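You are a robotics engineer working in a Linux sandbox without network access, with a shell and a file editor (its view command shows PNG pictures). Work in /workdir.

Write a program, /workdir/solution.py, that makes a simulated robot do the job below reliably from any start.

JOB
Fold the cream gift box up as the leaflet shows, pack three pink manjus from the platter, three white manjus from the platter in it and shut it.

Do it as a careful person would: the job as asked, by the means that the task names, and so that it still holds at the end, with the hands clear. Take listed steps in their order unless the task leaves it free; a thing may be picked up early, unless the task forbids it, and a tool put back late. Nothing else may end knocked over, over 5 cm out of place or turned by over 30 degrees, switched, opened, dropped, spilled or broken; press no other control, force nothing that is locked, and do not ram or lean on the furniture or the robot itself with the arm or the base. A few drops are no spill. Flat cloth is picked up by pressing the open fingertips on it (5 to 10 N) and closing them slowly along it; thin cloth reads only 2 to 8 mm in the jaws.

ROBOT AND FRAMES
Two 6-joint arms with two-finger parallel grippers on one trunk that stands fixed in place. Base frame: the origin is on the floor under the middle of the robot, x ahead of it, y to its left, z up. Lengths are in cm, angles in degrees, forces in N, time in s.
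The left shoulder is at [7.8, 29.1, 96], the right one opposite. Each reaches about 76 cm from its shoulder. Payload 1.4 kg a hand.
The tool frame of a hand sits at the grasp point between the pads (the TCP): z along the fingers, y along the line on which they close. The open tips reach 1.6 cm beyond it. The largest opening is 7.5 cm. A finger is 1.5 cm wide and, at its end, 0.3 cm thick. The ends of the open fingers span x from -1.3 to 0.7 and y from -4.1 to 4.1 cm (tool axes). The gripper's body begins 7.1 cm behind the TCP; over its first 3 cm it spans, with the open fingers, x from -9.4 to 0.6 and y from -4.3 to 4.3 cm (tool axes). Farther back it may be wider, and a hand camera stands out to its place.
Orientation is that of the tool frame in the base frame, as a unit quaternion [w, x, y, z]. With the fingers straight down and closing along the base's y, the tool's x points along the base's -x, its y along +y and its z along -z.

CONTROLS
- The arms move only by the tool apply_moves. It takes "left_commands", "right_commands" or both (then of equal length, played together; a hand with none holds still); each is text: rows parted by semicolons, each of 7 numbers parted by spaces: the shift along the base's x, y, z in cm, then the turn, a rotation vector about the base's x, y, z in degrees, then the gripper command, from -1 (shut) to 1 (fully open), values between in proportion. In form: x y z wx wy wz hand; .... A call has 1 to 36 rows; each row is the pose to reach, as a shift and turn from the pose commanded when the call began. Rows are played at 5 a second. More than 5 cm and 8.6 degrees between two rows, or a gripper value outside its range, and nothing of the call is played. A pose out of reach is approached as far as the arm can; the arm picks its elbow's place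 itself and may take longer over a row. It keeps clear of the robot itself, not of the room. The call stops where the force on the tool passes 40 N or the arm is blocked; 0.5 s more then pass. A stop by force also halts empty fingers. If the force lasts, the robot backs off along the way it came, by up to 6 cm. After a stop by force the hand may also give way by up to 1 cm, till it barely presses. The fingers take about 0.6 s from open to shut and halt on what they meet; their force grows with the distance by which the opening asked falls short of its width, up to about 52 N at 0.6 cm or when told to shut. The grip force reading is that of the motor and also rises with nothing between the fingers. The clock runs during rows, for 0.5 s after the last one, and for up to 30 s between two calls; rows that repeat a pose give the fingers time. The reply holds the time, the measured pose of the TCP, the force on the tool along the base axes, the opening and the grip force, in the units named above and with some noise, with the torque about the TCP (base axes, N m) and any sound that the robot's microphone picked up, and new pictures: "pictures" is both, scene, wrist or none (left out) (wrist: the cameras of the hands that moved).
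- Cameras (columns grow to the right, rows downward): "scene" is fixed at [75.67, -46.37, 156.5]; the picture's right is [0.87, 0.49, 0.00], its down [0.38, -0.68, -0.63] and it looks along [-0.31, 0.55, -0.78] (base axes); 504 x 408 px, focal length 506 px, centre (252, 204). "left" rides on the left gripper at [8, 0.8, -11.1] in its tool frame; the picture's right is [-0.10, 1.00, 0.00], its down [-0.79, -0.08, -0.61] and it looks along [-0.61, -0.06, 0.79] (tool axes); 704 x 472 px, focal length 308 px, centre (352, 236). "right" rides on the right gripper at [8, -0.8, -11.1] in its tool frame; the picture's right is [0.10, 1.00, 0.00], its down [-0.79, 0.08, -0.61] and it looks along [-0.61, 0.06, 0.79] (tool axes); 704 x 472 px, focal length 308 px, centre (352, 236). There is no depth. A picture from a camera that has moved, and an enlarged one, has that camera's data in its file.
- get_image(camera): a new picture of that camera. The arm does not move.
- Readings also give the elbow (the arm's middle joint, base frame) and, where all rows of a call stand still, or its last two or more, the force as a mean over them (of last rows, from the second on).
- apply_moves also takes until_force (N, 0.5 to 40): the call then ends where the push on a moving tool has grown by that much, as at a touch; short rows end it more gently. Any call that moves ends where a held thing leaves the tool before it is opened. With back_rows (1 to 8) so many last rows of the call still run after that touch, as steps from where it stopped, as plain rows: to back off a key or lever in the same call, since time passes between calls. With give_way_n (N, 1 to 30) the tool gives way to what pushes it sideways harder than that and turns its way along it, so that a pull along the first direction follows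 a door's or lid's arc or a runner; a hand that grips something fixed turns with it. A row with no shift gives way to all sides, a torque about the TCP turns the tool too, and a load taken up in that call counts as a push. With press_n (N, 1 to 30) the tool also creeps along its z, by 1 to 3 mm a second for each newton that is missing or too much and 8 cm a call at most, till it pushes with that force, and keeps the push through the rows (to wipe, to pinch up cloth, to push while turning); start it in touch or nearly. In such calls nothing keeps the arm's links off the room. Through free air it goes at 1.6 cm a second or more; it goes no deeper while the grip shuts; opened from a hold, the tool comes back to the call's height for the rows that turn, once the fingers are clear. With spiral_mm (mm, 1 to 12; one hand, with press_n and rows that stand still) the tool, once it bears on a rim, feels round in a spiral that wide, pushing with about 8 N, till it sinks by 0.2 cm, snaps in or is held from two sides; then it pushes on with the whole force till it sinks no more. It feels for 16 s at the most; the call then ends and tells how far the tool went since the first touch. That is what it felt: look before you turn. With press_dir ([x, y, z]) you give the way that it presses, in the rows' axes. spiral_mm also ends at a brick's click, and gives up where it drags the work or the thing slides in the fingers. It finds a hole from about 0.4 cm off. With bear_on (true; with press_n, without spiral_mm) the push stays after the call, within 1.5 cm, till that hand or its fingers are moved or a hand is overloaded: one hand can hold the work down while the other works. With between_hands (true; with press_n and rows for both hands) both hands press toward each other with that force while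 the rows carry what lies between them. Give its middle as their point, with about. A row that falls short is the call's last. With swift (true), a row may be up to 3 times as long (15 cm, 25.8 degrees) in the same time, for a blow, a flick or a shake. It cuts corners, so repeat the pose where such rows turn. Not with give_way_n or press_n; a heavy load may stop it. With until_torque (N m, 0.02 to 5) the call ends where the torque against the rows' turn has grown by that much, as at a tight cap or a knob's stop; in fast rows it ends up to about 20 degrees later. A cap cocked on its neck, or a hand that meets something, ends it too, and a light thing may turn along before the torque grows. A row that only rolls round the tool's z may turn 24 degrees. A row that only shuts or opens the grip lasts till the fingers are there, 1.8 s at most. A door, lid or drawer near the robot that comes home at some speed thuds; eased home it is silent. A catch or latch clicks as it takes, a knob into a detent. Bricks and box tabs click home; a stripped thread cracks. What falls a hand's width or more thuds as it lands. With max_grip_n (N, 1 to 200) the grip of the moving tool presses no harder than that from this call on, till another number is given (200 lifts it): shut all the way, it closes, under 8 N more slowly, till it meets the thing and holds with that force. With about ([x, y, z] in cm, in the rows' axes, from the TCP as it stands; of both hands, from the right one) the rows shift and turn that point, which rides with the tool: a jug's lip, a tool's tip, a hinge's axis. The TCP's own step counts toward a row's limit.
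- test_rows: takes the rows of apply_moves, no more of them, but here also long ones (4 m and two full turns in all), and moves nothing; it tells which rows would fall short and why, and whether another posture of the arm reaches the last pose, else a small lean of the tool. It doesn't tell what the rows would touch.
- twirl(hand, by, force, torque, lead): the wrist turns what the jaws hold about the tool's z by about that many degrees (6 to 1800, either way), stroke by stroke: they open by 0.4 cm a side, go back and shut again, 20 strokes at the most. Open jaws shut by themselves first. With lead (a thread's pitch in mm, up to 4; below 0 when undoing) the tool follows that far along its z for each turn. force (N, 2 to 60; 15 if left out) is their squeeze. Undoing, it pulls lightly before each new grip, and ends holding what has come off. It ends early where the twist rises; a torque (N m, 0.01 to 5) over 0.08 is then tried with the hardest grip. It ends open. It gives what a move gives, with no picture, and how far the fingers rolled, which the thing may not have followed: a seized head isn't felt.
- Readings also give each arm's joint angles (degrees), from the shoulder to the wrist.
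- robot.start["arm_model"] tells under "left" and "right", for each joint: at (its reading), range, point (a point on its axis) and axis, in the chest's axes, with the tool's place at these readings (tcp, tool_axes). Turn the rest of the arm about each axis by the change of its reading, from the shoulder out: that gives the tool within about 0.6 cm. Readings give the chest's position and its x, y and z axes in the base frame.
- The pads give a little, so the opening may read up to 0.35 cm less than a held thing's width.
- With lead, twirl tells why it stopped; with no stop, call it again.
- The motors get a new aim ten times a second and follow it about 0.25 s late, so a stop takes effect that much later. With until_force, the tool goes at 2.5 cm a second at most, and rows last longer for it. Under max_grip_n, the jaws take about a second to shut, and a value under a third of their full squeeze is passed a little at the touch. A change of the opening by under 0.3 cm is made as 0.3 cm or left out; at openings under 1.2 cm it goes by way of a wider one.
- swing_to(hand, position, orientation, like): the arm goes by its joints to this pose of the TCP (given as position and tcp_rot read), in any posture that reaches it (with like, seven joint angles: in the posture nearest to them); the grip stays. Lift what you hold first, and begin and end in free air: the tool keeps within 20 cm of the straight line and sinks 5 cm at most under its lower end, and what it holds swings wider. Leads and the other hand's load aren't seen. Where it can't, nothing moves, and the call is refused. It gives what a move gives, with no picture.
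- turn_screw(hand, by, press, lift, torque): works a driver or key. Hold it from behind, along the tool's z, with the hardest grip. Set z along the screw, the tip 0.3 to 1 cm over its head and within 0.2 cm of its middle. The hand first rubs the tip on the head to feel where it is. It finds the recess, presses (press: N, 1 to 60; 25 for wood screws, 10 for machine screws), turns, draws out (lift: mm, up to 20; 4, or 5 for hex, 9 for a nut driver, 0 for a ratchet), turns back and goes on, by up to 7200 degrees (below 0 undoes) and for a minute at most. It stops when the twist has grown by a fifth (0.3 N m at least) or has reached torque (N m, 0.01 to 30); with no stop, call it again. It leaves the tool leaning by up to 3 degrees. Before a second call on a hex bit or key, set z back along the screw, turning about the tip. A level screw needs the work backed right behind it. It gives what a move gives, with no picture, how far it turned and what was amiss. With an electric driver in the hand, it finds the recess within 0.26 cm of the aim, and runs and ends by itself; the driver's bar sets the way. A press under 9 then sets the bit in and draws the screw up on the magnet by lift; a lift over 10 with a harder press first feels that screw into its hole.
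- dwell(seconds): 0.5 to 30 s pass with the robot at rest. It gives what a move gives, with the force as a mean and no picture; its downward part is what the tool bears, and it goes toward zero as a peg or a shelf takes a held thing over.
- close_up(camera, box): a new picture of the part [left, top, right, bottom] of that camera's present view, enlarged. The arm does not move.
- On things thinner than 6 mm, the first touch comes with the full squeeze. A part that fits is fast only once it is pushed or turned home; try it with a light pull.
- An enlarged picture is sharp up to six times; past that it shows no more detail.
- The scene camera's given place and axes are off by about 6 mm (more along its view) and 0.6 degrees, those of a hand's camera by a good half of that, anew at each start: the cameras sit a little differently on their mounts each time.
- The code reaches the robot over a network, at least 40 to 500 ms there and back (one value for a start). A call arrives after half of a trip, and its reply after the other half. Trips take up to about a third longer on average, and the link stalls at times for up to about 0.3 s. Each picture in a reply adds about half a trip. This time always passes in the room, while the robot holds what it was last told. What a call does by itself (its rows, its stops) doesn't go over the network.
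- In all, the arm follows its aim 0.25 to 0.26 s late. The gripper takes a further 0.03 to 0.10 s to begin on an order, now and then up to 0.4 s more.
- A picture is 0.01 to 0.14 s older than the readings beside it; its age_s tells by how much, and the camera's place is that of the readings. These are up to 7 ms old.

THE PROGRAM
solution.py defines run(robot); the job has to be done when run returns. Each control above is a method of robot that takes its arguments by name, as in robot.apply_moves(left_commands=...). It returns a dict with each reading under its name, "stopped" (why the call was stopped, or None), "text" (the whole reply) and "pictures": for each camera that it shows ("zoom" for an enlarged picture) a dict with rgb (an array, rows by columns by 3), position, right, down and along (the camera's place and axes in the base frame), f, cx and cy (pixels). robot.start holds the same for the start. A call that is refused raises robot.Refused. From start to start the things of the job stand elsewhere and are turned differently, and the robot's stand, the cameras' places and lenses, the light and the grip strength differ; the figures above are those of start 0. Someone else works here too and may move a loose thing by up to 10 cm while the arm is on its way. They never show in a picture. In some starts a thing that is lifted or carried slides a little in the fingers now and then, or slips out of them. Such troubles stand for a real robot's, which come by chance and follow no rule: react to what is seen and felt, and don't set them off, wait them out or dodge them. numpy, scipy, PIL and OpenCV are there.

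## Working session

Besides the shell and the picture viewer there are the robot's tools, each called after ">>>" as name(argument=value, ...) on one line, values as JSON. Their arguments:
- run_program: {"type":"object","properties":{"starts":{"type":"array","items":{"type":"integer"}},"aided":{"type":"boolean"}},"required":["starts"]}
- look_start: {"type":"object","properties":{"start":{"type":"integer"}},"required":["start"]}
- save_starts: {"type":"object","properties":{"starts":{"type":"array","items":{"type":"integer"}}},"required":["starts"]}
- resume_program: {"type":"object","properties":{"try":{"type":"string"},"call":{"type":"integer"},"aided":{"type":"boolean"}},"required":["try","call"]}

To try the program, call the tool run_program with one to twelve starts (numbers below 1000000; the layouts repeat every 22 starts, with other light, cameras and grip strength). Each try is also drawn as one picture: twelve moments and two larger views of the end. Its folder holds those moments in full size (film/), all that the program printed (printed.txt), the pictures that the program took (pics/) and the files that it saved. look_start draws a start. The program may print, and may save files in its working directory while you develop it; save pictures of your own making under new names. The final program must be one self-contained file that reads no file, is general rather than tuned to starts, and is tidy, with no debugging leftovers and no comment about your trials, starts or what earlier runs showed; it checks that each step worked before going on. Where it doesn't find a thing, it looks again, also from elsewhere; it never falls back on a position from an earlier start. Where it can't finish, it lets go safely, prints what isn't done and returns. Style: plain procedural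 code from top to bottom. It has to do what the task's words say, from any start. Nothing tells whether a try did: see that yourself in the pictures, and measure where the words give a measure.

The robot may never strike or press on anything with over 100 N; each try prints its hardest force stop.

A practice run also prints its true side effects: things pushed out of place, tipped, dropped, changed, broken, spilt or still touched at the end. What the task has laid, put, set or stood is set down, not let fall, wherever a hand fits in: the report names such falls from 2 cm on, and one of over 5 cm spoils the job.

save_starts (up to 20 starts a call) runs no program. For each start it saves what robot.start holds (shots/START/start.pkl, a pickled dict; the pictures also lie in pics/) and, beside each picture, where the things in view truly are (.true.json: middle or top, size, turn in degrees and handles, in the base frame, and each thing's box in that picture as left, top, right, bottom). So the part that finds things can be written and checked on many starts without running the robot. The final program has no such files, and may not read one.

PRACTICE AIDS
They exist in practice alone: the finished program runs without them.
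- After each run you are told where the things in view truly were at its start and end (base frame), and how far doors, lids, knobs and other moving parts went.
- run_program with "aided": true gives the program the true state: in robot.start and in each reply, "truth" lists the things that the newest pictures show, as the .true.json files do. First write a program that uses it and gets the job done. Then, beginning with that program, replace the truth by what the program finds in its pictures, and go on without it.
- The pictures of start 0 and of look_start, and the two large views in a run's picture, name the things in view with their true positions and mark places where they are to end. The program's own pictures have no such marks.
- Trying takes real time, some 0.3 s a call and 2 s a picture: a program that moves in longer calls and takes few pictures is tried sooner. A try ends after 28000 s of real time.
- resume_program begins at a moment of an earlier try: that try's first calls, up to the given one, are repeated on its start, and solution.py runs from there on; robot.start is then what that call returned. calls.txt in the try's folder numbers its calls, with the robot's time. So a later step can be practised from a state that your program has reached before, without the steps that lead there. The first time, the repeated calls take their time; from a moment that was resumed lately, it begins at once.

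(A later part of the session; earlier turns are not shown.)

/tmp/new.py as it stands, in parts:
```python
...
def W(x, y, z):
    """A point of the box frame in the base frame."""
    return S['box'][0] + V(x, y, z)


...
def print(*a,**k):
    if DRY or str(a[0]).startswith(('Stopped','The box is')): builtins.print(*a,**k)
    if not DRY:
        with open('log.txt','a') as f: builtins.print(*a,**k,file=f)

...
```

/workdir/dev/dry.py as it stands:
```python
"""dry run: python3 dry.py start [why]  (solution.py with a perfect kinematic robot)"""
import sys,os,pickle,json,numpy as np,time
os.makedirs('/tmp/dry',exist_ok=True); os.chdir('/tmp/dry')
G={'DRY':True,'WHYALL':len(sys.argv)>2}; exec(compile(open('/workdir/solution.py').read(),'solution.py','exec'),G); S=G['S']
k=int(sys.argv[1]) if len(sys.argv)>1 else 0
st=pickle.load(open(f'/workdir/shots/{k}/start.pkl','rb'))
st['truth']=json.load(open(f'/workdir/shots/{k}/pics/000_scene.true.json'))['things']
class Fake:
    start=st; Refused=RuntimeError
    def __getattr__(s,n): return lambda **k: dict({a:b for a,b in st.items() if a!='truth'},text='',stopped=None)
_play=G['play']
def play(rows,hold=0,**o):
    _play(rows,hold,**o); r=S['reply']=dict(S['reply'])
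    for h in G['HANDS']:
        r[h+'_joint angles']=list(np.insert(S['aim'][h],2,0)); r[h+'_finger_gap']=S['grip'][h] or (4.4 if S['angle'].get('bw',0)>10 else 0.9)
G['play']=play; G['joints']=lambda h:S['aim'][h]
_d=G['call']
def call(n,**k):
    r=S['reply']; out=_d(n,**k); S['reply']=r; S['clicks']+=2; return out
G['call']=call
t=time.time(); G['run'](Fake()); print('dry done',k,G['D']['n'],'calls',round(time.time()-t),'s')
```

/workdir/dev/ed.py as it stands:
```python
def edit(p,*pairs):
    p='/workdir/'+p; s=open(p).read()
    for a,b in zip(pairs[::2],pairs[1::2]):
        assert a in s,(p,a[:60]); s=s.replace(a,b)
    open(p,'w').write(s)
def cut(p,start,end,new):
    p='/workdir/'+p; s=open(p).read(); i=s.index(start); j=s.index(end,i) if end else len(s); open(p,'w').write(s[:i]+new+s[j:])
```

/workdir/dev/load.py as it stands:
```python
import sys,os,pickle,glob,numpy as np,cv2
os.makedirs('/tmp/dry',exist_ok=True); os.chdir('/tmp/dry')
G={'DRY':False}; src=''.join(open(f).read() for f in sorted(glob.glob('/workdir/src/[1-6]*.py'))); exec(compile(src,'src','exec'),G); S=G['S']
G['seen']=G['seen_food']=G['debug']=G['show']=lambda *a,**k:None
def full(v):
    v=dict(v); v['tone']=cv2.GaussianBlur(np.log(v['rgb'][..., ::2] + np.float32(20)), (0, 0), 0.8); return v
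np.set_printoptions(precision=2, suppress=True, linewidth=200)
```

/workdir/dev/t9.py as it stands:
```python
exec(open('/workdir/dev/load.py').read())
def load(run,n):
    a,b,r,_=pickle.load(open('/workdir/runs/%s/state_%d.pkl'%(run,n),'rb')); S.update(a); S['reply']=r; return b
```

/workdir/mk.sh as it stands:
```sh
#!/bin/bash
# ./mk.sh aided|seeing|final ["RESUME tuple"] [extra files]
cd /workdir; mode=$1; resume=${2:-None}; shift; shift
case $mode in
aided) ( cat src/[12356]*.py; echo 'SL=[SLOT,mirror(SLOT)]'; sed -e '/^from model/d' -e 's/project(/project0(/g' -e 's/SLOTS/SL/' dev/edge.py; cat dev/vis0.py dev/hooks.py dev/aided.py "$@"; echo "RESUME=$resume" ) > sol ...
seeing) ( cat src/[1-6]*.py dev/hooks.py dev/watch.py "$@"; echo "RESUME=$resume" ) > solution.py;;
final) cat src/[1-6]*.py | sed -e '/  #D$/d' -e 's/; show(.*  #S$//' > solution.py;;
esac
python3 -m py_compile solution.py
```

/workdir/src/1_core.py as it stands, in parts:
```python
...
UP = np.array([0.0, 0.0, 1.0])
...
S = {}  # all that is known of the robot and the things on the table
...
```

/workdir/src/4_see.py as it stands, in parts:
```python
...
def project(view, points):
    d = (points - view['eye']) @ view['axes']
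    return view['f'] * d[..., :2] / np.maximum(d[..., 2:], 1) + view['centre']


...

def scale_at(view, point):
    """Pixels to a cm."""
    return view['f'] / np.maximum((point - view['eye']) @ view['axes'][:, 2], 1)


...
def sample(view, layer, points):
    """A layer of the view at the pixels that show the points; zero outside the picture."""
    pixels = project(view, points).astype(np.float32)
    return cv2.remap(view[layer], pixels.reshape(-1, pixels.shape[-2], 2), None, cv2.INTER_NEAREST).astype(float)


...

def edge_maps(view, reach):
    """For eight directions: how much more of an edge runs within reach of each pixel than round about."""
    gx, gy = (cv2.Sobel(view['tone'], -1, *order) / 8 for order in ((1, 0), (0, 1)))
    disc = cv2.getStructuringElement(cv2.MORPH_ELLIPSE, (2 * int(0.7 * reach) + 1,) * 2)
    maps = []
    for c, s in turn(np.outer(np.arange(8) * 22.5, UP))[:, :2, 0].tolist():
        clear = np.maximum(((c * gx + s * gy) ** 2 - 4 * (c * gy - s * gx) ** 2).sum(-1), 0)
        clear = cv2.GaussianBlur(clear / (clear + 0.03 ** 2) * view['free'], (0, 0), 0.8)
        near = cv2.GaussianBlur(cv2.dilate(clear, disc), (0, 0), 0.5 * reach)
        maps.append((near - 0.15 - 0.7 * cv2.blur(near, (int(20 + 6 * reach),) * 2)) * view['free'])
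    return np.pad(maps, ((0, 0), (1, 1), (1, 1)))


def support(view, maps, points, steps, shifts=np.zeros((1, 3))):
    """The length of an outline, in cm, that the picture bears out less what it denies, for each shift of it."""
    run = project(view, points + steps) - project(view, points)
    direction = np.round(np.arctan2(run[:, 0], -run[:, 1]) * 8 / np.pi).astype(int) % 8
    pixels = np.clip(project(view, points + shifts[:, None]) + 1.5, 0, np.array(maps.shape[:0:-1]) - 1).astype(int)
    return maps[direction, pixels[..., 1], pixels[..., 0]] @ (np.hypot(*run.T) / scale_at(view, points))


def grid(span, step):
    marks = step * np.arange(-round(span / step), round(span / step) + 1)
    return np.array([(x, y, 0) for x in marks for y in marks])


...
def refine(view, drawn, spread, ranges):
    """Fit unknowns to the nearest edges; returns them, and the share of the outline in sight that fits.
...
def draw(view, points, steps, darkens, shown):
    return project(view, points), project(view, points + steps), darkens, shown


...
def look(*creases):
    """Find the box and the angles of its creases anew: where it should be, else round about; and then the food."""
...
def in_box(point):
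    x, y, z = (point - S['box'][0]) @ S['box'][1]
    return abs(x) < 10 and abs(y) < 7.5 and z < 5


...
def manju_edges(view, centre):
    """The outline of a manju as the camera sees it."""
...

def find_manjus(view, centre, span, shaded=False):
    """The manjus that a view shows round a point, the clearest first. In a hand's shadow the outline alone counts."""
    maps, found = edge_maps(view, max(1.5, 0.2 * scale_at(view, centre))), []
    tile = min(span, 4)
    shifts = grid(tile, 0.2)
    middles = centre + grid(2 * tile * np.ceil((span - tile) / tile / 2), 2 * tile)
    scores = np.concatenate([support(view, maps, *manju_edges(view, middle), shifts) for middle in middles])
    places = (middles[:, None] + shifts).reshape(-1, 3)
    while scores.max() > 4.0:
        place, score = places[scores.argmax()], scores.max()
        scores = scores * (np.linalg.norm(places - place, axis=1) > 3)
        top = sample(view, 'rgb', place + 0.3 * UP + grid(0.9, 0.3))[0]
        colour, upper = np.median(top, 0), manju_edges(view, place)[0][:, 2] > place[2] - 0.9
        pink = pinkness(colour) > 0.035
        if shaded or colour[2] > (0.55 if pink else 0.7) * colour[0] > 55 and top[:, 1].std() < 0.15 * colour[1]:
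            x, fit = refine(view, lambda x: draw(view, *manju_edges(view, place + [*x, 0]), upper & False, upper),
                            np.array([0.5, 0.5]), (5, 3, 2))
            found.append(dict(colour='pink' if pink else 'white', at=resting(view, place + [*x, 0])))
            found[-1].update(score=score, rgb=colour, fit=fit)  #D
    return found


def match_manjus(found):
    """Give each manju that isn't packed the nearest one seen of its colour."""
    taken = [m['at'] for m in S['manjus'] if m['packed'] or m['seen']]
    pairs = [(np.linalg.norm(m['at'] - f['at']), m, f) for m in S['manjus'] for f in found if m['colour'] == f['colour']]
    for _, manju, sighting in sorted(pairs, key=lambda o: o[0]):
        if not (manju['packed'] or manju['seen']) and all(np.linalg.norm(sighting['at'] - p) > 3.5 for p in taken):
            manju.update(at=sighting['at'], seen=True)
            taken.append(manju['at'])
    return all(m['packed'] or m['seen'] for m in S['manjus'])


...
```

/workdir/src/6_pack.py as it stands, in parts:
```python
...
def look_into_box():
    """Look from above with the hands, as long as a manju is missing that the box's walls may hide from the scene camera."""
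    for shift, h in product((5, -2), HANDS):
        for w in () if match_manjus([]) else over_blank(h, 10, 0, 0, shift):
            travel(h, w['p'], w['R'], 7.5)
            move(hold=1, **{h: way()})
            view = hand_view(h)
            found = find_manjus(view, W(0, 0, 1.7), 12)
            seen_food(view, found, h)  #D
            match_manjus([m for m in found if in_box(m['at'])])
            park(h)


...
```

```bash
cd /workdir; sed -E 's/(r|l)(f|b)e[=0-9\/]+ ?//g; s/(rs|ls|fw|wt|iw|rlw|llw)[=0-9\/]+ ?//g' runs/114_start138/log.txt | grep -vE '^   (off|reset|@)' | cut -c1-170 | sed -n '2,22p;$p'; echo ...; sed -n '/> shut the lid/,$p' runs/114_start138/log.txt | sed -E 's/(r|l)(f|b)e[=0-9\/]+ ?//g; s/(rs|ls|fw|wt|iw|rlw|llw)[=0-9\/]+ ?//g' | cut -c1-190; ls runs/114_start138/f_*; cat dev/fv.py
```

```text
manju pink manju [-0.23 -3.12  1.7 ]
manju pink manju [-6.03 -3.08  1.7 ]
manju pink manju [7.77 0.42 1.7 ]
manju white manju [23.51 -1.85  2.2 ]
manju white manju [23.38  5.92  2.2 ]
manju white manju [23.24 13.7   2.2 ]
 = [1004] look u17.8 v31.7 -45 q0.76 e[-0.1 -0.1] -1 
   food 1005  [0.5 0.5 0.5] [7. 7. 7.]
   food 1006  [0.3 0.3] [5. 5.]
   food 1007  [0.3 0.3] [5. 5.]
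   food 1008  [0.3] [5.]
   food 1009  [0.5 0.5 0.5] [7. 7. 7.]
   food 1010  [] []
   food 1011  [] []
   food 1012  [0.5] [7.]
   food 1013  [0.5] [8.]
   food 1014  [] []
   food 1017 left [0.3] [6.]
 > pack r c0.6 .5 p[8. 0. 7.] z[0. 0.] r c0.3 .4 p[6. -3. 7.] z[0. 0.] r c0.5 manjus4.0 p[8. 0. 7.] z[0. 0.] 
   food 1021 right [] []
Trying to pack a pink manju: the hand does not see the manju at its place
The box is folded, packed and shut.
...
 > shut the lid l c1.1 .0 p[3. 28. 10.] z[0.6 -0.4] r c1.4 robot1.5 p[3. -10. 7.] z[-0.2 0.6] ap1.6
[1128] seat R [3.3 -7.4 4.5] e[0.3 -0.1 -0.2] F[2. -3. 13.] g1.8 box[0.4 0.5]2
[1144] lid L [3.1 5.5 6.3] e[0.1 0.4 -0.2] F[2. 4. 1.] g7.3 bw=90 l=58 box[0.4 0.5]2
[1146] free L [3. 5.2 6.1] e[0. 0.3 -0.1] F[2. 3. 0.] g7.3 l=63 box[0.4 0.2]1
 = [1147] look u17.6 v31.5 -43 q0.48 e[-0. 0.] -2 l64 lf77/71
[1148] touch L [3. 5.2 6.1] e[0. 0.3 -0.1] F[1. 2. 0.] g7.3 R [3. -7. 9.7] e[0. -0.2 -0.3] F[1. -2. 2.] g0.0 lf=73 box[0.4 0.2]1
[1149] tuck L [3. 5. 6.1] e[-0. 0.1 -0.1] F[1. 4. -0.] g7.3 R [2.9 -4.9 8.6] e[-0.1 0.1 -0.1] F[-1. -5. 2.] g0.0 l=64 lf=120 box[0.4 0.2]1
[1150] in L [2.8 4.6 5.3] e[-0.2 0.2 -0.2] F[2. 4. 3.] g7.3 R [3.1 -6. 5.5] e[0.1 -0.3 -0.6] F[0. -2. 1.] g0.0 l=78 lf=108 box[0.4 0.2]1
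[1151] eased L [2.8 4.6 5.1] e[-0.2 0.2 -0.4] F[1. 2. 3.] g7.3 R [3.1 -6.2 5.3] e[0.1 -0.6 -0.7] F[-1. -1. 1.] g0.0 l=79 lf=102 box[0.4 0.2]1
 = [1152] look u17.5 v31.9 -45 q0.56 e[-0.2 -0.2] -0 l81 lf97/102
[1156] press L [2.2 4.2 4.1] e[-1.2 0.1 -0.6] F[1. 2. 13.] g7.3 l=92 lf=88 box[ 0.2 -0.3]-0
 = [1161] look u17.2 v31.5 -45 q0.69 e[-0.3 -0.1] -0 bw88 l92 lf73
 = [1163] look u17.2 v31.5 -45 q0.67 e[-0.3 -0.1] -0 bw87 l93 lf86
   @ 1164 cpu 41 wall 2171
The box is folded, packed and shut.
runs/114_start138/f_1005.pkl
runs/114_start138/f_1006.pkl
runs/114_start138/f_1007.pkl
runs/114_start138/f_1008.pkl
runs/114_start138/f_1009.pkl
runs/114_start138/f_1010.pkl
runs/114_start138/f_1011.pkl
runs/114_start138/f_1012.pkl
runs/114_start138/f_1013.pkl
runs/114_start138/f_1014.pkl
runs/114_start138/f_1017.pkl
runs/114_start138/f_1021.pkl
runs/114_start138/f_1025.pkl
runs/114_start138/f_1026.pkl
runs/114_start138/f_1027.pkl
runs/114_start138/f_1028.pkl
runs/114_start138/f_1029.pkl
runs/114_start138/f_1030.pkl
runs/114_start138/f_1031.pkl
runs/114_start138/f_1032.pkl
runs/114_start138/f_1033.pkl
runs/114_start138/f_1034.pkl
runs/114_start138/f_1037.pkl
runs/114_start138/f_1041.pkl
runs/114_start138/f_1055.pkl
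runs/114_start138/f_1058.pkl
runs/114_start138/f_1071.pkl
runs/114_start138/f_1074.pkl
runs/114_start138/f_1086.pkl
runs/114_start138/f_1089.pkl
runs/114_start138/f_1105.pkl
runs/114_start138/f_1108.pkl
runs/114_start138/f_1124.pkl
runs/114_start138/f_1164.pkl
exec(open('/workdir/dev/t9.py').read())
ims=[]
import sys
for run,n in [a.split(':') for a in sys.argv[1:]]:
    d=pickle.load(open('/workdir/runs/%s/f_%s.pkl'%(run,n),'rb')); v=full(d['view']); im=v['rgb'].copy()
    for m in d['S']['manjus']:
        if not m['packed']:
            for p in G['project'](v,G['manju_edges'](v,m['at'])[0])[::2]: cv2.circle(im,(int(p[0]),int(p[1])),1,(0,255,0),-1)
    ims.append(cv2.resize(im,(int(im.shape[1]*380/im.shape[0]),380)))
rows=[np.hstack(ims[i:i+2]) for i in range(0,len(ims),2)]; w=max(r.shape[1] for r in rows)
cv2.imwrite('/workdir/view/a.png',np.vstack([np.pad(r,((0,0),(0,w-r.shape[1]),(0,0))) for r in rows])[...,::-1])
```

```bash
cd /workdir/dev; python3 fv.py 114_start138:1017 114_start138:1021 114_start138:1037 114_start138:1041; grep -E "food 10(3[5-9]|[4-9])|food 11|Trying" ../runs/114_start138/log.txt
```

```text
Trying to pack a pink manju: the hand does not see the manju at its place
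   food 1037 left [0.3] [6.]
   food 1041 right [] []
   food 1058 right [0.7] [5.]
   food 1074 right [0.8] [5.]
Trying to pack a white manju: what was held has left the fingers
   food 1089 right [0.8] [6.]
   food 1108 left [0.9] [6.]
```

View /workdir/view/a.png

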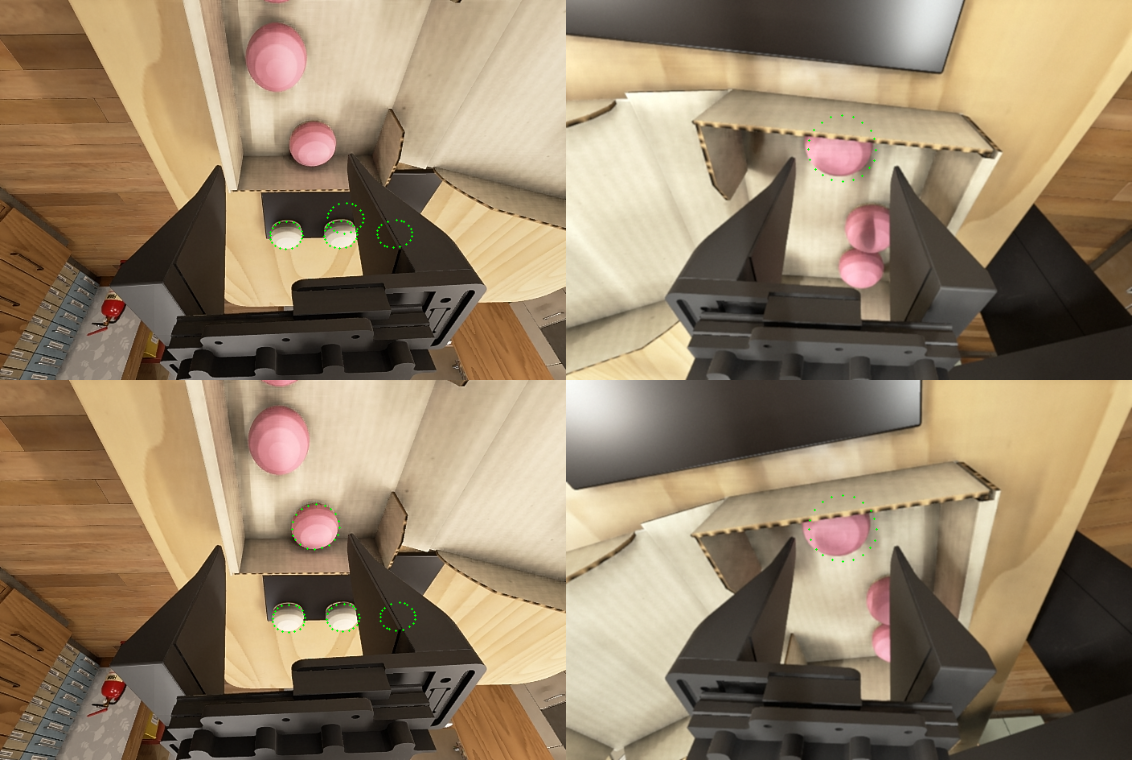

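```bash
cd /workdir/dev; cat > /tmp/sc.py <<'E'
exec(open('/workdir/dev/t9.py').read())
import glob
for k in ('find_manjus','edge_maps','support','manju_edges','scale_at','grid','project','sample','S','UP','W','in_box'): globals()[k]=G[k]
files=sorted(glob.glob('/workdir/runs/114_start138/f_*.pkl'))+sorted(glob.glob('/workdir/runs/09[5-9]_start*/f_*.pkl'))
from collections import defaultdict
st=defaultdict(list); ex=[]
for f in files:
    d=pickle.load(open(f,'rb')); S.update(d['S']); 
    ms=[m for m in d['M'] if in_box(np.array(m['centre'])-d['e0'])]
    if not ms or not d['h']: continue
    v=full(d['view']); o,B=S['box']; eye=(v['eye']-o)@B
    for m in ms:
        c=np.array(m['centre'])-d['e0']; p=(c-o)@B
        px=project(v,manju_edges(v,c)[0])
        if np.any(px<3) or np.any(px>v['size']-3): continue
        if (v['rgb'][px[:,1].astype(int),px[:,0].astype(int)].max(1)<70).mean()>0.1: continue
        top=p+(eye-p)*(5.3-1.0)/(eye[2]-1.0)
        if abs(top[0])>8.3 or abs(top[1])>5.3: continue
        maps=edge_maps(v,max(1.5,0.2*scale_at(v,c)))
        s=support(v,maps,*manju_edges(v,c),grid(1,0.2)).max()
        s4=support(v,maps,*manju_edges(v,c+[3,3,0]),grid(1,0.2)-[3,3,0]).max()
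        print(f[14:-4],d['h'],m['name'][:5],p[:2].round(0),eye.round(0),'%.1f %.1f'%(s,s4),np.median(sample(v,'rgb',c+0.3*UP+grid(0.9,0.3))[0],0),'%.2f'%(sample(v,'rgb',c+0.3*UP+grid(0.9,0.3))[0][:,1].std()))
E
timeout 500 python3 /tmp/sc.py | awk '{a[NR]=$0} END{print NR; n=0; for(i=1;i<=NR;i++) if(a[i]~/white/ && n++<22 || i<8) print a[i]}'
```

```text
6
114_start138/f_1017 left pink  [-0. -3.] [-7. -3. 21.] 3.5 3.4 [230. 159. 166.] 21.24
114_start138/f_1021 right pink  [-0. -3.] [16.  1. 16.] 3.1 3.2 [214. 142. 155.] 34.49
114_start138/f_1021 right pink  [-6. -3.] [16.  1. 16.] 4.3 4.6 [243. 172. 185.] 15.32
114_start138/f_1037 left pink  [-0. -3.] [-7. -3. 21.] 3.6 3.6 [239. 170. 176.] 22.69
114_start138/f_1037 left pink  [8. 0.] [-7. -3. 21.] 5.5 5.6 [243. 177. 184.] 13.49
097_start50/f_521 left white [-0.  3.] [17. -7. 17.] 4.6 4.8 [218. 222. 219.] 12.65
```

```bash
cd /workdir/dev; cat t9.py | head -20; cat > /tmp/sc.py <<'E'
exec(open('/workdir/dev/t9.py').read())
import glob
from multiprocessing import Pool
for k in ('find_manjus','edge_maps','support','manju_edges','scale_at','grid','project','sample','S','UP','W','in_box'): globals()[k]=G[k]
files=sorted(glob.glob('/workdir/runs/114_start138/f_*.pkl'))+sorted(glob.glob('/workdir/runs/09[5-9]_start*/f_*.pkl'))
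def one(f):
    d=pickle.load(open(f,'rb')); S.update(d['S']); v=full(d['view']); out=[]
    if not d['M'] or 'platter' not in S['things']: return []
    T=[(m['name'].split()[0],np.array(m['centre'])-d['e0']) for m in d['M']]
    if d['h']:
        T=sorted(T,key=lambda t:np.linalg.norm(project(v,t[1])-[352,175])); centre=T[0][1]+[0.3,-0.2,0]; T=T[:1]; span=2.0
    else:
        ray=v['axes']@np.r_[(v['size']/2-v['centre'])/v['f'],1]; centre=v['eye']+ray*(74-v['eye'][2])/ray[2]; span=12
    for ch in ([0,2],[1,2]):
        w=dict(v,tone=cv2.GaussianBlur(np.log(v['rgb'][...,ch]+np.float32(20)),(0,0),0.8))
        found=find_manjus(w,centre,span,shaded=bool(d['h']))
        if d['h']: found=found[:1]
        for c,p in T:
            if np.abs(p-centre).max()<span-1 or d['h']:
                e=[(np.linalg.norm((m['at']-p)[:2]),m['score']) for m in found if m['colour']==c]; e=min(e+[(9,0)])
                out.append((ch[0],bool(d['h']),c,bool(in_box(p)),*e,f))
        for m in found:
            if min(np.linalg.norm((m['at']-np.array(x['centre'])+d['e0'])[:2]) for x in d['M'])>1.5: out.append((ch[0],bool(d['h']),'false',bool(in_box(m['at'])),0,m['score'],f))
    return out
print(len(files))
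with Pool(2) as p: R=sum(p.map(one,files),[])
for key in sorted({r[1:4] for r in R}):
    s=str(key)
    for ch in (0,1):
        a=np.array([r[4:6] for r in R if r[1:4]==key and r[0]==ch]).reshape(-1,2); ok=a[:,0]<1.5
        s+='  | %s n%d found %d'%('RG'[ch],len(a),ok.sum())+(' err %.2f/%.2f score %.1f min %.1f'%(a[ok,0].mean(),a[ok,0].max(),a[ok,1].mean(),a[ok,1].min()) if ok.any() else '')
    print(s)
print([(r[0],r[6][14:],round(r[5],1)) for r in R if r[2]=='false'][:12])
E
OMP_NUM_THREADS=1 timeout 570 python3 /tmp/sc.py
```

```text
exec(open('/workdir/dev/load.py').read())
def load(run,n):
    a,b,r,_=pickle.load(open('/workdir/runs/%s/state_%d.pkl'%(run,n),'rb')); S.update(a); S['reply']=r; return b
357
(False, 'false', False)  | R n9 found 9 err 0.00/0.00 score 7.0 min 6.5  | G n9 found 9 err 0.00/0.00 score 6.9 min 6.4
(False, 'pink', False)  | R n188 found 183 err 0.35/1.49 score 7.0 min 5.2  | G n188 found 183 err 0.35/1.49 score 6.6 min 5.1
(False, 'pink', True)  | R n12 found 8 err 0.29/0.32 score 4.9 min 4.8  | G n12 found 8 err 0.30/0.32 score 5.2 min 5.0
(False, 'white', False)  | R n432 found 428 err 0.32/1.50 score 7.2 min 6.3  | G n432 found 428 err 0.32/1.50 score 7.2 min 6.1
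(False, 'white', True)  | R n4 found 0  | G n4 found 0
(True, 'false', False)  | R n1 found 1 err 0.00/0.00 score 4.7 min 4.7  | G n1 found 1 err 0.00/0.00 score 4.5 min 4.5
(True, 'pink', False)  | R n66 found 46 err 0.26/0.76 score 6.1 min 4.5  | G n66 found 46 err 0.27/0.73 score 5.7 min 4.3
(True, 'pink', True)  | R n4 found 2 err 0.29/0.31 score 5.8 min 5.5  | G n4 found 2 err 0.29/0.31 score 5.8 min 5.5
(True, 'white', False)  | R n66 found 62 err 0.32/0.99 score 5.6 min 4.6  | G n66 found 62 err 0.32/0.99 score 5.3 min 4.0
[(0, '097_start57/f_405.pkl', np.float64(4.7)), (1, '097_start57/f_405.pkl', np.float64(4.5)), (0, '097_start62/f_6.pkl', np.float64(6.8)), (0, '097_start62/f_6.pkl', np.float64(6.8)), (0, '097_start62/f_6.pkl', np.float64(6.5)), (1, '097_start62/f_6.pkl', np.float64(6.8)), (1, '097_start62/f_6.pkl', np.float64(6.6)), (1, '097_start62/f_6.pkl', np.float64(6.4)), (0, '099_start26/f_6.pkl', np.float64(7.3)), (0, '099_start26/f_6.pkl', np.float64(7.2)), (0, '099_start26/f_6.pkl', np.float64(7.2)), (0, '099_start26/f_6.pkl', np.float64(7.1))]
```

```bash
cd /workdir/dev; cat > /tmp/sc2.py <<'E'
exec(open('/workdir/dev/t9.py').read())
import glob
for k in ('find_manjus','edge_maps','support','manju_edges','scale_at','grid','project','sample','S','UP','W','in_box'): globals()[k]=G[k]
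# white manjus in the box, in the box views that look() saved
n=0; ims=[]
for run in ['114_start138']+[f.split('/')[-1] for f in sorted(glob.glob('/workdir/runs/097_start*'))]:
    fs=sorted(glob.glob('/workdir/runs/%s/f_*.pkl'%run),key=lambda f:int(f.split('_')[-1][:-4]))
    for f in fs[::-1]:
        d=pickle.load(open(f,'rb')); k=int(f.split('_')[-1][:-4])
        if d['h'] or d['S']['angle'].get('bw',0)>40 or not os.path.exists('/workdir/runs/%s/v_%d.pkl'%(run,k-1)): continue
        S.update(d['S']); v=full(pickle.load(open('/workdir/runs/%s/v_%d.pkl'%(run,k-1),'rb'))['view']); o,B=S['box']
        s=run[4:]; im=v['rgb'].copy()
        for ch in ([0,2],[1,2]):
            w=dict(v,tone=cv2.GaussianBlur(np.log(v['rgb'][...,ch]+np.float32(20)),(0,0),0.8)); s+=' |'
            found=find_manjus(w,W(0,0,1.7),12)
            for m in sorted(S['manjus'],key=lambda m:(m['colour'],round(((m['at']-o)@B)[0]))):
                c=m['at']; maps=edge_maps(w,max(1.5,0.2*scale_at(w,c)))
                s+=' %s%d:%.1f%s'%(m['colour'][0],round(((c-o)@B)[0]/6),support(w,maps,*manju_edges(w,c),grid(1,0.2)).max(),'*' if any(np.linalg.norm(x['at']-c)<1.3 and x['colour']==m['colour'] for x in found) else ' ')
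        print(s); ims.append(im); break
cv2.imwrite('/workdir/view/a.png',np.hstack(ims[:3])[...,::-1])
E
OMP_NUM_THREADS=1 timeout 570 python3 /tmp/sc2.py
```

```text
start138 | p-1:4.8* p0:4.6* p1:1.3  w-1:6.1* w0:3.8  w1:0.3  | p-1:4.9* p0:5.0* p1:2.1  w-1:6.0* w0:3.9  w1:0.3 
start44 | p0:5.1* p0:4.8* p1:2.1  w-1:5.5* w-1:4.7* w1:1.7  | p0:5.4* p0:5.5* p1:2.4  w-1:5.6* w-1:4.6* w1:1.8 
start47 | p0:4.2* p0:4.7* p1:1.4  w-1:5.9* w-1:4.9* w1:1.3  | p0:5.0* p0:5.3* p1:1.6  w-1:6.0* w-1:4.9* w1:1.3 
start48 | p-1:4.6* p0:4.7* p1:1.8  w-1:5.5* w0:4.9* w1:2.0  | p-1:4.8* p0:5.5* p1:2.0  w-1:5.5* w0:5.0* w1:2.1 
start49 | p-1:5.3* p0:4.8* p1:0.8  w-1:5.4* w0:4.6* w1:0.9  | p-1:5.3* p0:4.9* p1:0.8  w-1:5.4* w0:4.7* w1:1.0 
start50 | p-1:4.5* p0:5.4* p1:3.3  w-1:6.1* w0:4.8* w1:2.1  | p-1:5.2* p0:5.3* p1:3.3  w-1:6.1* w0:4.8* w1:2.1 
start51 | p0:5.2* p0:4.7* p1:4.0  w-1:5.8* w-1:4.9* w1:3.9  | p0:4.8* p0:5.0* p1:3.6  w-1:5.8* w-1:4.9* w1:3.8 
start52 | p-1:3.5  p0:2.7  p0:4.2* w-1:4.3* w1:0.6  w1:1.4  | p-1:3.1  p0:3.2  p0:5.0* w-1:4.2* w1:0.6  w1:1.4 
start54 | p-1:5.2* p0:4.5* p1:2.4  w-1:5.5* w0:5.4* w1:2.0  | p-1:5.2* p0:5.2* p1:2.7  w-1:5.5* w0:5.4* w1:1.9 
start55 | p0:5.5* p0:4.9* p1:3.1  w-1:5.0* w-1:2.6  w1:2.5  | p0:5.2* p0:5.5* p1:3.3  w-1:5.1* w-1:2.7  w1:2.5 
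start56 | p0:2.9  p0:2.8  p1:1.0  w-1:5.5* w-1:1.1  w1:0.8  | p0:2.7  p0:3.5  p1:0.8  w-1:5.5* w-1:1.1  w1:0.9 
start57 | p0:5.8* p0:4.7* p1:3.9  w-1:5.2* w-1:4.3* w1:2.0  | p0:6.0* p0:5.5* p1:4.2* w-1:5.2* w-1:4.3* w1:2.1 
start62 | p3:7.3  p3:7.8  p3:7.8  w4:0.0  w4:3.9  w4:7.8  | p3:7.1  p3:7.7  p3:7.6  w4:0.0  w4:3.8  w4:7.7 
```

View /workdir/view/a.png

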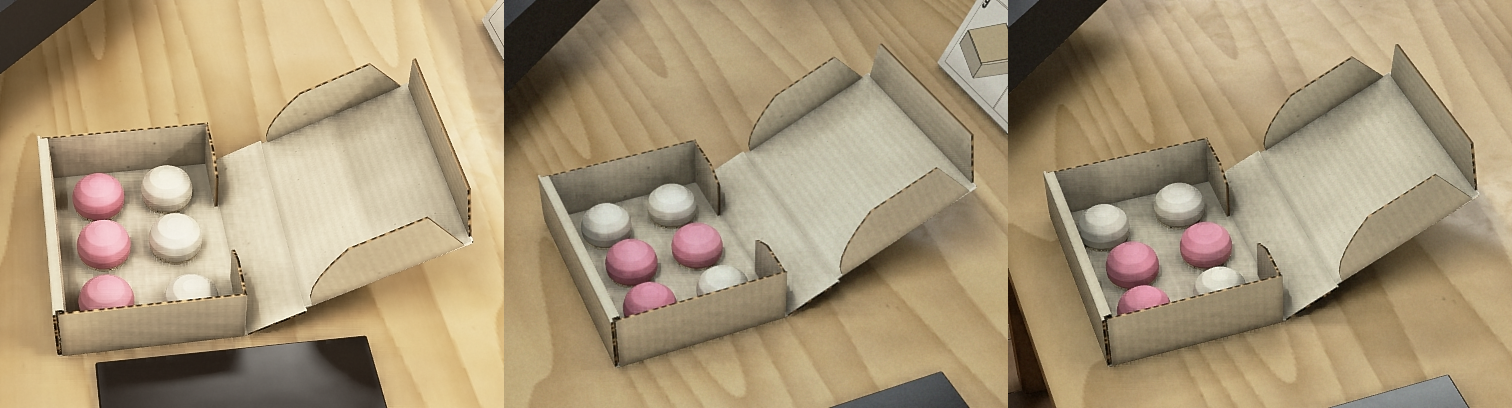

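```bash
cd /workdir/dev; cat > /tmp/sc3.py <<'E'
exec(open('/workdir/dev/t9.py').read())
import glob,inspect
src=open('/workdir/src/4_see.py').read(); a=src.index('def find_manjus'); b=src.index('def match_manjus')
exec(src[a:b].replace('> 4.0','> 1.8'),G)
for k in ('find_manjus','S','W','in_box'): globals()[k]=G[k]
for f in ('114_start138/f_1017','114_start138/f_1037','097_start50/f_521','114_start138/f_1021'):
    d=pickle.load(open('/workdir/runs/%s.pkl'%f,'rb')); S.update(d['S']); v=full(d['view']); o,B=S['box']
    print(f,[(m['name'][0],((np.array(m['centre'])-d['e0']-o)@B)[:2].round(1).tolist()) for m in d['M'] if in_box(np.array(m['centre']))])
    for z,ch in ((1,[0,2]),(1,[1,2]),(0.5,[0,2]),(0.5,[1,2])):
        rgb=cv2.resize(v['rgb'],None,fx=z,fy=z,interpolation=cv2.INTER_AREA)
        w=dict(v,rgb=rgb,tone=cv2.GaussianBlur(np.log(rgb[...,ch]+np.float32(20)),(0,0),0.8),f=v['f']*z,centre=(v['centre']+0.5)*z-0.5,size=np.array(rgb.shape[1::-1]),free=cv2.resize(v['free'],None,fx=z,fy=z,interpolation=cv2.INTER_NEAREST))
        print('  ',z,ch,*['%s%s%.1f'%(m['colour'][0],((m['at']-o)@B)[:2].round(1).tolist(),m['score']) for m in find_manjus(w,W(0,0,1.7),12) if in_box(m['at'])])
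E
OMP_NUM_THREADS=1 timeout 570 python3 /tmp/sc3.py
```

```text
114_start138/f_1017 [('p', [-0.3, -3.3]), ('p', [-6.1, -3.1]), ('p', [7.7, 0.1])]
   1 [0, 2] p[7.6, 0.4]6.4 p[-0.3, -3.0]3.6
   1 [1, 2] p[7.6, 0.4]6.3 p[-0.3, -3.0]4.5
   0.5 [0, 2] p[7.5, 0.4]7.6 p[0.3, -3.0]3.5 w[5.0, 4.2]2.4
   0.5 [1, 2] p[7.5, 0.4]7.5 p[-0.3, -3.0]4.4 w[5.0, 4.2]2.5
114_start138/f_1037 [('p', [-0.3, -3.3]), ('p', [-6.1, -3.1]), ('p', [7.7, 0.1])]
   1 [0, 2] p[7.5, 0.2]6.1 p[-0.4, -3.1]3.7
   1 [1, 2] p[7.5, 0.2]6.0 p[-0.4, -3.1]4.3
   0.5 [0, 2] p[7.4, 0.2]7.2 p[0.2, -3.1]3.8 w[4.9, 4.0]1.9 w[5.4, -3.6]1.8
   0.5 [1, 2] p[7.4, 0.2]7.0 p[-0.4, -3.1]4.3 w[4.8, 4.1]1.9 w[5.4, -3.6]1.8
097_start50/f_521 [('p', [0.1, -2.9]), ('p', [-6.2, -3.1]), ('p', [5.9, -3.4]), ('w', [-0.2, 3.2])]
   1 [0, 2] w[0.2, 3.3]4.9
   1 [1, 2] w[0.2, 3.3]5.0
   0.5 [0, 2] w[0.3, 3.5]5.2
   0.5 [1, 2] w[0.2, 3.4]5.2
114_start138/f_1021 [('p', [-0.3, -3.3]), ('p', [-6.1, -3.1]), ('p', [7.7, 0.1])]
   1 [0, 2] p[-5.7, -2.6]5.6 p[8.0, 0.7]2.5
   1 [1, 2] p[-5.6, -2.6]5.5 p[8.0, 0.7]2.5
   0.5 [0, 2] p[-5.8, -2.7]6.4 p[8.0, 0.7]2.8 w[-1.8, 2.3]2.0
   0.5 [1, 2] p[-5.6, -2.6]6.0 p[8.0, 0.6]2.9 w[-1.7, 2.3]2.2
```

```bash
cd /workdir/dev; cat > /tmp/e.py <<'E'
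from ed import *
edit('src/4_see.py',
'''def find_manjus(view, centre, span, shaded=False):''','''def find_manjus(view, centre, span, shaded=False, least=4.0):''',
'''    while scores.max() > 4.0:''','''    while scores.max() > least:''')
edit('src/6_pack.py','''find_manjus(view, W(0, 0, 1.7), 12)''','''find_manjus(view, W(0, 0, 1.7), 12, least=3.0)''')
E
PYTHONPATH=. python3 /tmp/e.py; cat alldry.sh; timeout 500 ./alldry.sh 1 19 2>&1 | cut -c1-200 | tail -8; cd ..; ./mk.sh final; grep -nE "show\(|debug\(|#D|#S|\bD\[|seen_food|dump\(|pickle|open\(" solution.py; python3 - <<'E'
import ast,builtins
src=open('/workdir/solution.py').read(); t=ast.parse(src)
defs=set(); used=set()
for n in ast.walk(t):
    if isinstance(n,(ast.FunctionDef,ast.ClassDef)): defs.add(n.name)
    elif isinstance(n,ast.Name): (used if isinstance(n.ctx,ast.Load) else defs).add(n.id)
    elif isinstance(n,ast.arg): defs.add(n.arg)
    elif isinstance(n,ast.alias): defs.add((n.asname or n.name).split('.')[0])
    elif isinstance(n,ast.ExceptHandler) and n.name: defs.add(n.name)
print('undefined',used-defs-set(dir(builtins))); print('unused',defs-used); print(len(src.splitlines()),max(map(len,src.splitlines())))
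E
mkdir -p bak/src_115; cp src/*.py bak/src_115/; cp solution.py bak/solution_115.py; diff bak/solution_110.py solution.py
```

```text
#!/bin/bash
# alldry.sh starts... : dry runs, two at a time; prints troubles and the last line
cd /workdir/dev; printf '%s\n' "$@" | xargs -P2 -I{} sh -c 'OMP_NUM_THREADS=1 python3 dry.py {} > /tmp/d{}.txt 2>&1'
for k in "$@"; do echo "$k: $(grep -c 'move the box' /tmp/d$k.txt) moves, $(grep -c 'move the platter' /tmp/d$k.txt) platter, $(grep -c 'ear' /tmp/d$k.txt) ears; $(tail -2 /tmp/d$k.txt | head -1 | cut -c1-100)"; grep -h 'Trying\|lack\|While' /tmp/d$k.txt | sort | uniq -c | cut -c1-120; grep -h 'ap-' /tmp/d$k.txt | cut -c1-140; done
1: 1 moves, 0 platter, 0 ears; Stopped: could not pack a pink manju. Not done: pack the pink manjus; pack the white manjus; leave t
     10 Trying to pack a pink manju: the manju is not in the jaws
19: 1 moves, 0 platter, 0 ears; Stopped: could not pack a pink manju. Not done: pack the pink manjus; pack the white manjus; leave t
     10 Trying to pack a pink manju: the manju is not in the jaws
undefined set()
unused {'_', 'score'}
2265 141
1028c1028
<     """The angle of the lid while a hand holds it half shut; the box's place is noted too."""
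---
>     """The angle of the lid, as on an upright back wall, while a hand holds it; the box's place is noted too."""
1035c1035
<     return angles['l']
---
>     return angles['bw'] + angles['l'] - 90
1093c1093
< def find_manjus(view, centre, span, shaded=False):
---
> def find_manjus(view, centre, span, shaded=False, least=4.0):
1101c1101
<     while scores.max() > 4.0:
---
>     while scores.max() > least:
2050a2051,2062
> def look_into_box():
>     """Look from above with the hands, as long as a manju is missing that the box's walls may hide from the scene camera."""
>     for shift, h in product((5, -2), HANDS):
>         for w in () if match_manjus([]) else over_blank(h, 10, 0, 0, shift):
>             travel(h, w['p'], w['R'], 7.5)
>             move(hold=1, **{h: way()})
>             view = hand_view(h)
>             found = find_manjus(view, W(0, 0, 1.7), 12, least=3.0)
>             match_manjus([m for m in found if in_box(m['at'])])
>             park(h)
> 
> 
2057c2069,2071
<         manju = left()[S['attempt'] // 2 % len(left())]
---
>         look_into_box()
>         manju = left()[0 if in_box(left()[0]['at']) else S['attempt'] // 2 % len(left())]
>         manju['tidied'] = manju.get('tidied', 0) + in_box(manju['at'])
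2061c2075
<         elif np.linalg.norm(slots - manju['at'], axis=1).min() < 0.9:
---
>         elif np.linalg.norm(slots - manju['at'], axis=1).min() < 0.9 or in_box(manju['at']) and manju['tidied'] > 4:
2070c2084
<         persist('pack a %s manju' % colour, lambda: len(left()) <= count, step, (), lambda: bring(20, 32), tries=7)
---
>         persist('pack a %s manju' % colour, lambda: len(left()) <= count, step, (), lambda: bring(20, 32), tries=10)
2075,2079c2089,2095
< def tucking(x, R):
<     """Waypoints of a fingertip that bends the flap in and goes down with it behind the front wall."""
<     flap, path = angle('lf'), []
<     for lid, bend in ((64, flap - 30), (64, flap), (64, (flap + 112) / 2), (64, 112), (70, 112), (75, 108)):
<         p, P = on_panel('lf', x, 30.0, bw=90, l=lid, lf=bend)
---
> def tucking(x, R, held=64):
>     """Waypoints of a fingertip that comes over the flap, bends it in and goes down with it behind the front wall."""
>     flap = np.clip(angle('lf'), 40, 70)
>     flatness = np.interp(flap, [40, 56], [1, 0])
>     path = [way(W(x, -10.8, 10 + 1.5 * flatness), R, 0.0, np.zeros(3))]
>     for lid, bend in ((held, flap - 30), (held, flap), (held, (flap + 112) / 2), (64, 112), (70, 112), (75, 108)):
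>         p, P = on_panel('lf', x, 30.0 + 0.7 * flatness * (bend < 100), bw=90, l=lid, lf=bend)
2093c2109
<         path += [way(W(x, y, z), R, 0.0, np.zeros(3)) for y, z in ((-10.3, 6.3), (-10.8, 10))]
---
>         path.append(way(W(x, -10.3, 6.3), R, 0.0, np.zeros(3)))
2134c2150
<     """Bear on the top of the front wall with one finger, a little farther in each time that it slides off."""
---
>     """Bear on the top of the front wall with one finger, a little farther in each time that it slides off. Returns its seat."""
2137c2153,2154
<         move(speed=0.7, hold=1, **{h: [dict(w, p=w['p'] + V(0, inward, 0)) for w in path[1:3]]})
---
>         above, seat = [dict(w, p=w['p'] + V(0, inward, 0)) for w in path[1:3]]
>         move(speed=0.7, hold=1, **{h: [above, seat]})
2139c2156
<             return
---
>             return seat
2143a2161,2175
> def trim_lid(h, path, least, most):
>     """Lower or raise a path that the hand stands at the beginning of, till the lid is seen between two angles.
> 
>     Returns the path and the lid's angle."""
>     middle = (least + most) / 2
>     lid = sight_lid(middle)
>     for _ in range(3):
>         if least < lid < most:
>             break
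>         path = [dict(w, p=w['p'] + 0.08 * np.clip(lid - middle, -5, 5) * UP) for w in path]
>         move(speed=0.7, hold=1, **{h: path[0]})
>         lid = sight_lid(middle)
>     return path, lid
> 
> 
2152,2153c2184,2185
<     h, path, k, pin, origin = a['hand'], a['path'], b['hand'], b['path'], W(0, 0, 0)
<     pin_wall(k, pin)
---
>     h, path, k, pin = a['hand'], a['path'], b['hand'], b['path']
>     seat = pin_wall(k, pin)
2157c2189,2192
<         move(speed=0.7, hold=1, **{h: w})
---
>         try:
>             move(speed=0.7, hold=1, **{h: w})
>         except Slip:
>             move(speed=0.7, hold=1, **{h: w, k: seat})
2163,2175c2198,2206
<     for _ in range(4):
<         short, slid = 63 - sight_lid(62), W(0, 0, 0) - origin
<         if short < 2.5:
<             break
<         shift, origin = slid if np.linalg.norm(slid) > 0.3 else -0.08 * min(short, 5) * UP, W(0, 0, 0)
<         path = [dict(w, p=w['p'] + shift) for w in path]
<         move(speed=0.7, hold=1, **{h: path[-4]})
<     tuck = tucking((pin[2]['p'] - W(0, 0, 0)) @ V(1, 0, 0), pin[2]['R'])
<     move(speed=0.5, **{k: tuck[:2]})
<     move(speed=0.4, hold=1, **{k: tuck[2:4], h: [backing(path[-4], w) for w in tuck[2:4]]})
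<     move(speed=0.3, hold=1, **{k: tuck[4:6], h: [backing(w, t) for w, t in zip(path[-3:], tuck[4:6])]})
<     move(speed=0.4, hold=1, **{k: way(push=np.zeros(3)), h: path[-2]})
<     move(speed=0.7, **{k: tuck[6]})
---
>     path, lid = trim_lid(h, path[-4:], 60, 66)
>     tuck = tucking((pin[2]['p'] - W(0, 0, 0)) @ V(1, 0, 0), pin[2]['R'], np.clip(lid, 57, 69))
>     move(speed=0.5, **{k: tuck[:3]})
>     move(speed=0.4, hold=1, **{k: tuck[3:5], h: [backing(path[0], w) for w in tuck[3:5]]})
>     move(speed=0.3, hold=1, **{k: tuck[5:7], h: [backing(w, t) for w, t in zip(path[1:], tuck[5:7])]})
>     move(speed=0.4, hold=1, **{k: way(push=np.zeros(3)), h: path[2]})
>     S['angle']['lf'] = 100
>     path, lid = trim_lid(h, path[2:], 73, 93)
>     move(speed=0.7, **{k: tuck[7]})
2177a2209,2210
>     if lid < 70:
>         raise Trouble('the flap has not gone in')
```

```bash
cd /workdir/dev; grep -n "gap" dry.py; cat > /tmp/e.py <<'E'
from ed import *
edit('src/4_see.py',
'''        place, score = places[scores.argmax()], scores.max()
''','''        place = places[scores.argmax()]
        score = scores.max()  #D
''',
'''            x, fit = refine(view, lambda x: draw(view, *manju_edges(view, place + [*x, 0]), upper & False, upper),
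                            np.array([0.5, 0.5]), (5, 3, 2))
''','''            x = refine(view, lambda x: draw(view, *manju_edges(view, place + [*x, 0]), upper & False, upper),
                       np.array([0.5, 0.5]), (5, 3, 2))[0]
''','''score=score, rgb=colour, fit=fit)''','''score=score, rgb=colour)''')
E
PYTHONPATH=. python3 /tmp/e.py
```

```text
15:        r[h+'_joint angles']=list(np.insert(S['aim'][h],2,0)); r[h+'_finger_gap']=S['grip'][h] or (4.4 if S['angle'].get('bw',0)>10 else 0.9)
```

```bash
cd /workdir/dev; cat dry.py | cut -c1-220
```

```text
"""dry run: python3 dry.py start [why]  (solution.py with a perfect kinematic robot)"""
import sys,os,pickle,json,numpy as np,time
os.makedirs('/tmp/dry',exist_ok=True); os.chdir('/tmp/dry')
G={'DRY':True,'WHYALL':len(sys.argv)>2}; exec(compile(open('/workdir/solution.py').read(),'solution.py','exec'),G); S=G['S']
k=int(sys.argv[1]) if len(sys.argv)>1 else 0
st=pickle.load(open(f'/workdir/shots/{k}/start.pkl','rb'))
st['truth']=json.load(open(f'/workdir/shots/{k}/pics/000_scene.true.json'))['things']
class Fake:
    start=st; Refused=RuntimeError
    def __getattr__(s,n): return lambda **k: dict({a:b for a,b in st.items() if a!='truth'},text='',stopped=None)
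_play=G['play']
def play(rows,hold=0,**o):
    _play(rows,hold,**o); r=S['reply']=dict(S['reply'])
    for h in G['HANDS']:
        r[h+'_joint angles']=list(np.insert(S['aim'][h],2,0)); r[h+'_finger_gap']=S['grip'][h] or (4.4 if S['angle'].get('bw',0)>10 else 0.9)
G['play']=play; G['joints']=lambda h:S['aim'][h]
_d=G['call']
def call(n,**k):
    r=S['reply']; out=_d(n,**k); S['reply']=r; S['clicks']+=2; return out
G['call']=call
t=time.time(); G['run'](Fake()); print('dry done',k,G['D']['n'],'calls',round(time.time()-t),'s')
```

```bash
cd /workdir; ./mk.sh seeing; timeout 550 dev/alldry.sh 1 19 2>&1 | cut -c1-200 | tail -8; ./mk.sh final; grep -cE "show\(|debug\(|#D|#S|\bD\[|seen_food|dump\(|pickle|open\(" solution.py; cp src/*.py bak/src_115/; cp solution.py bak/solution_115.py
```

```text
1: 4 moves, 0 platter, 5 ears; The box is folded, packed and shut.
19: 4 moves, 0 platter, 5 ears; The box is folded, packed and shut.
0
```

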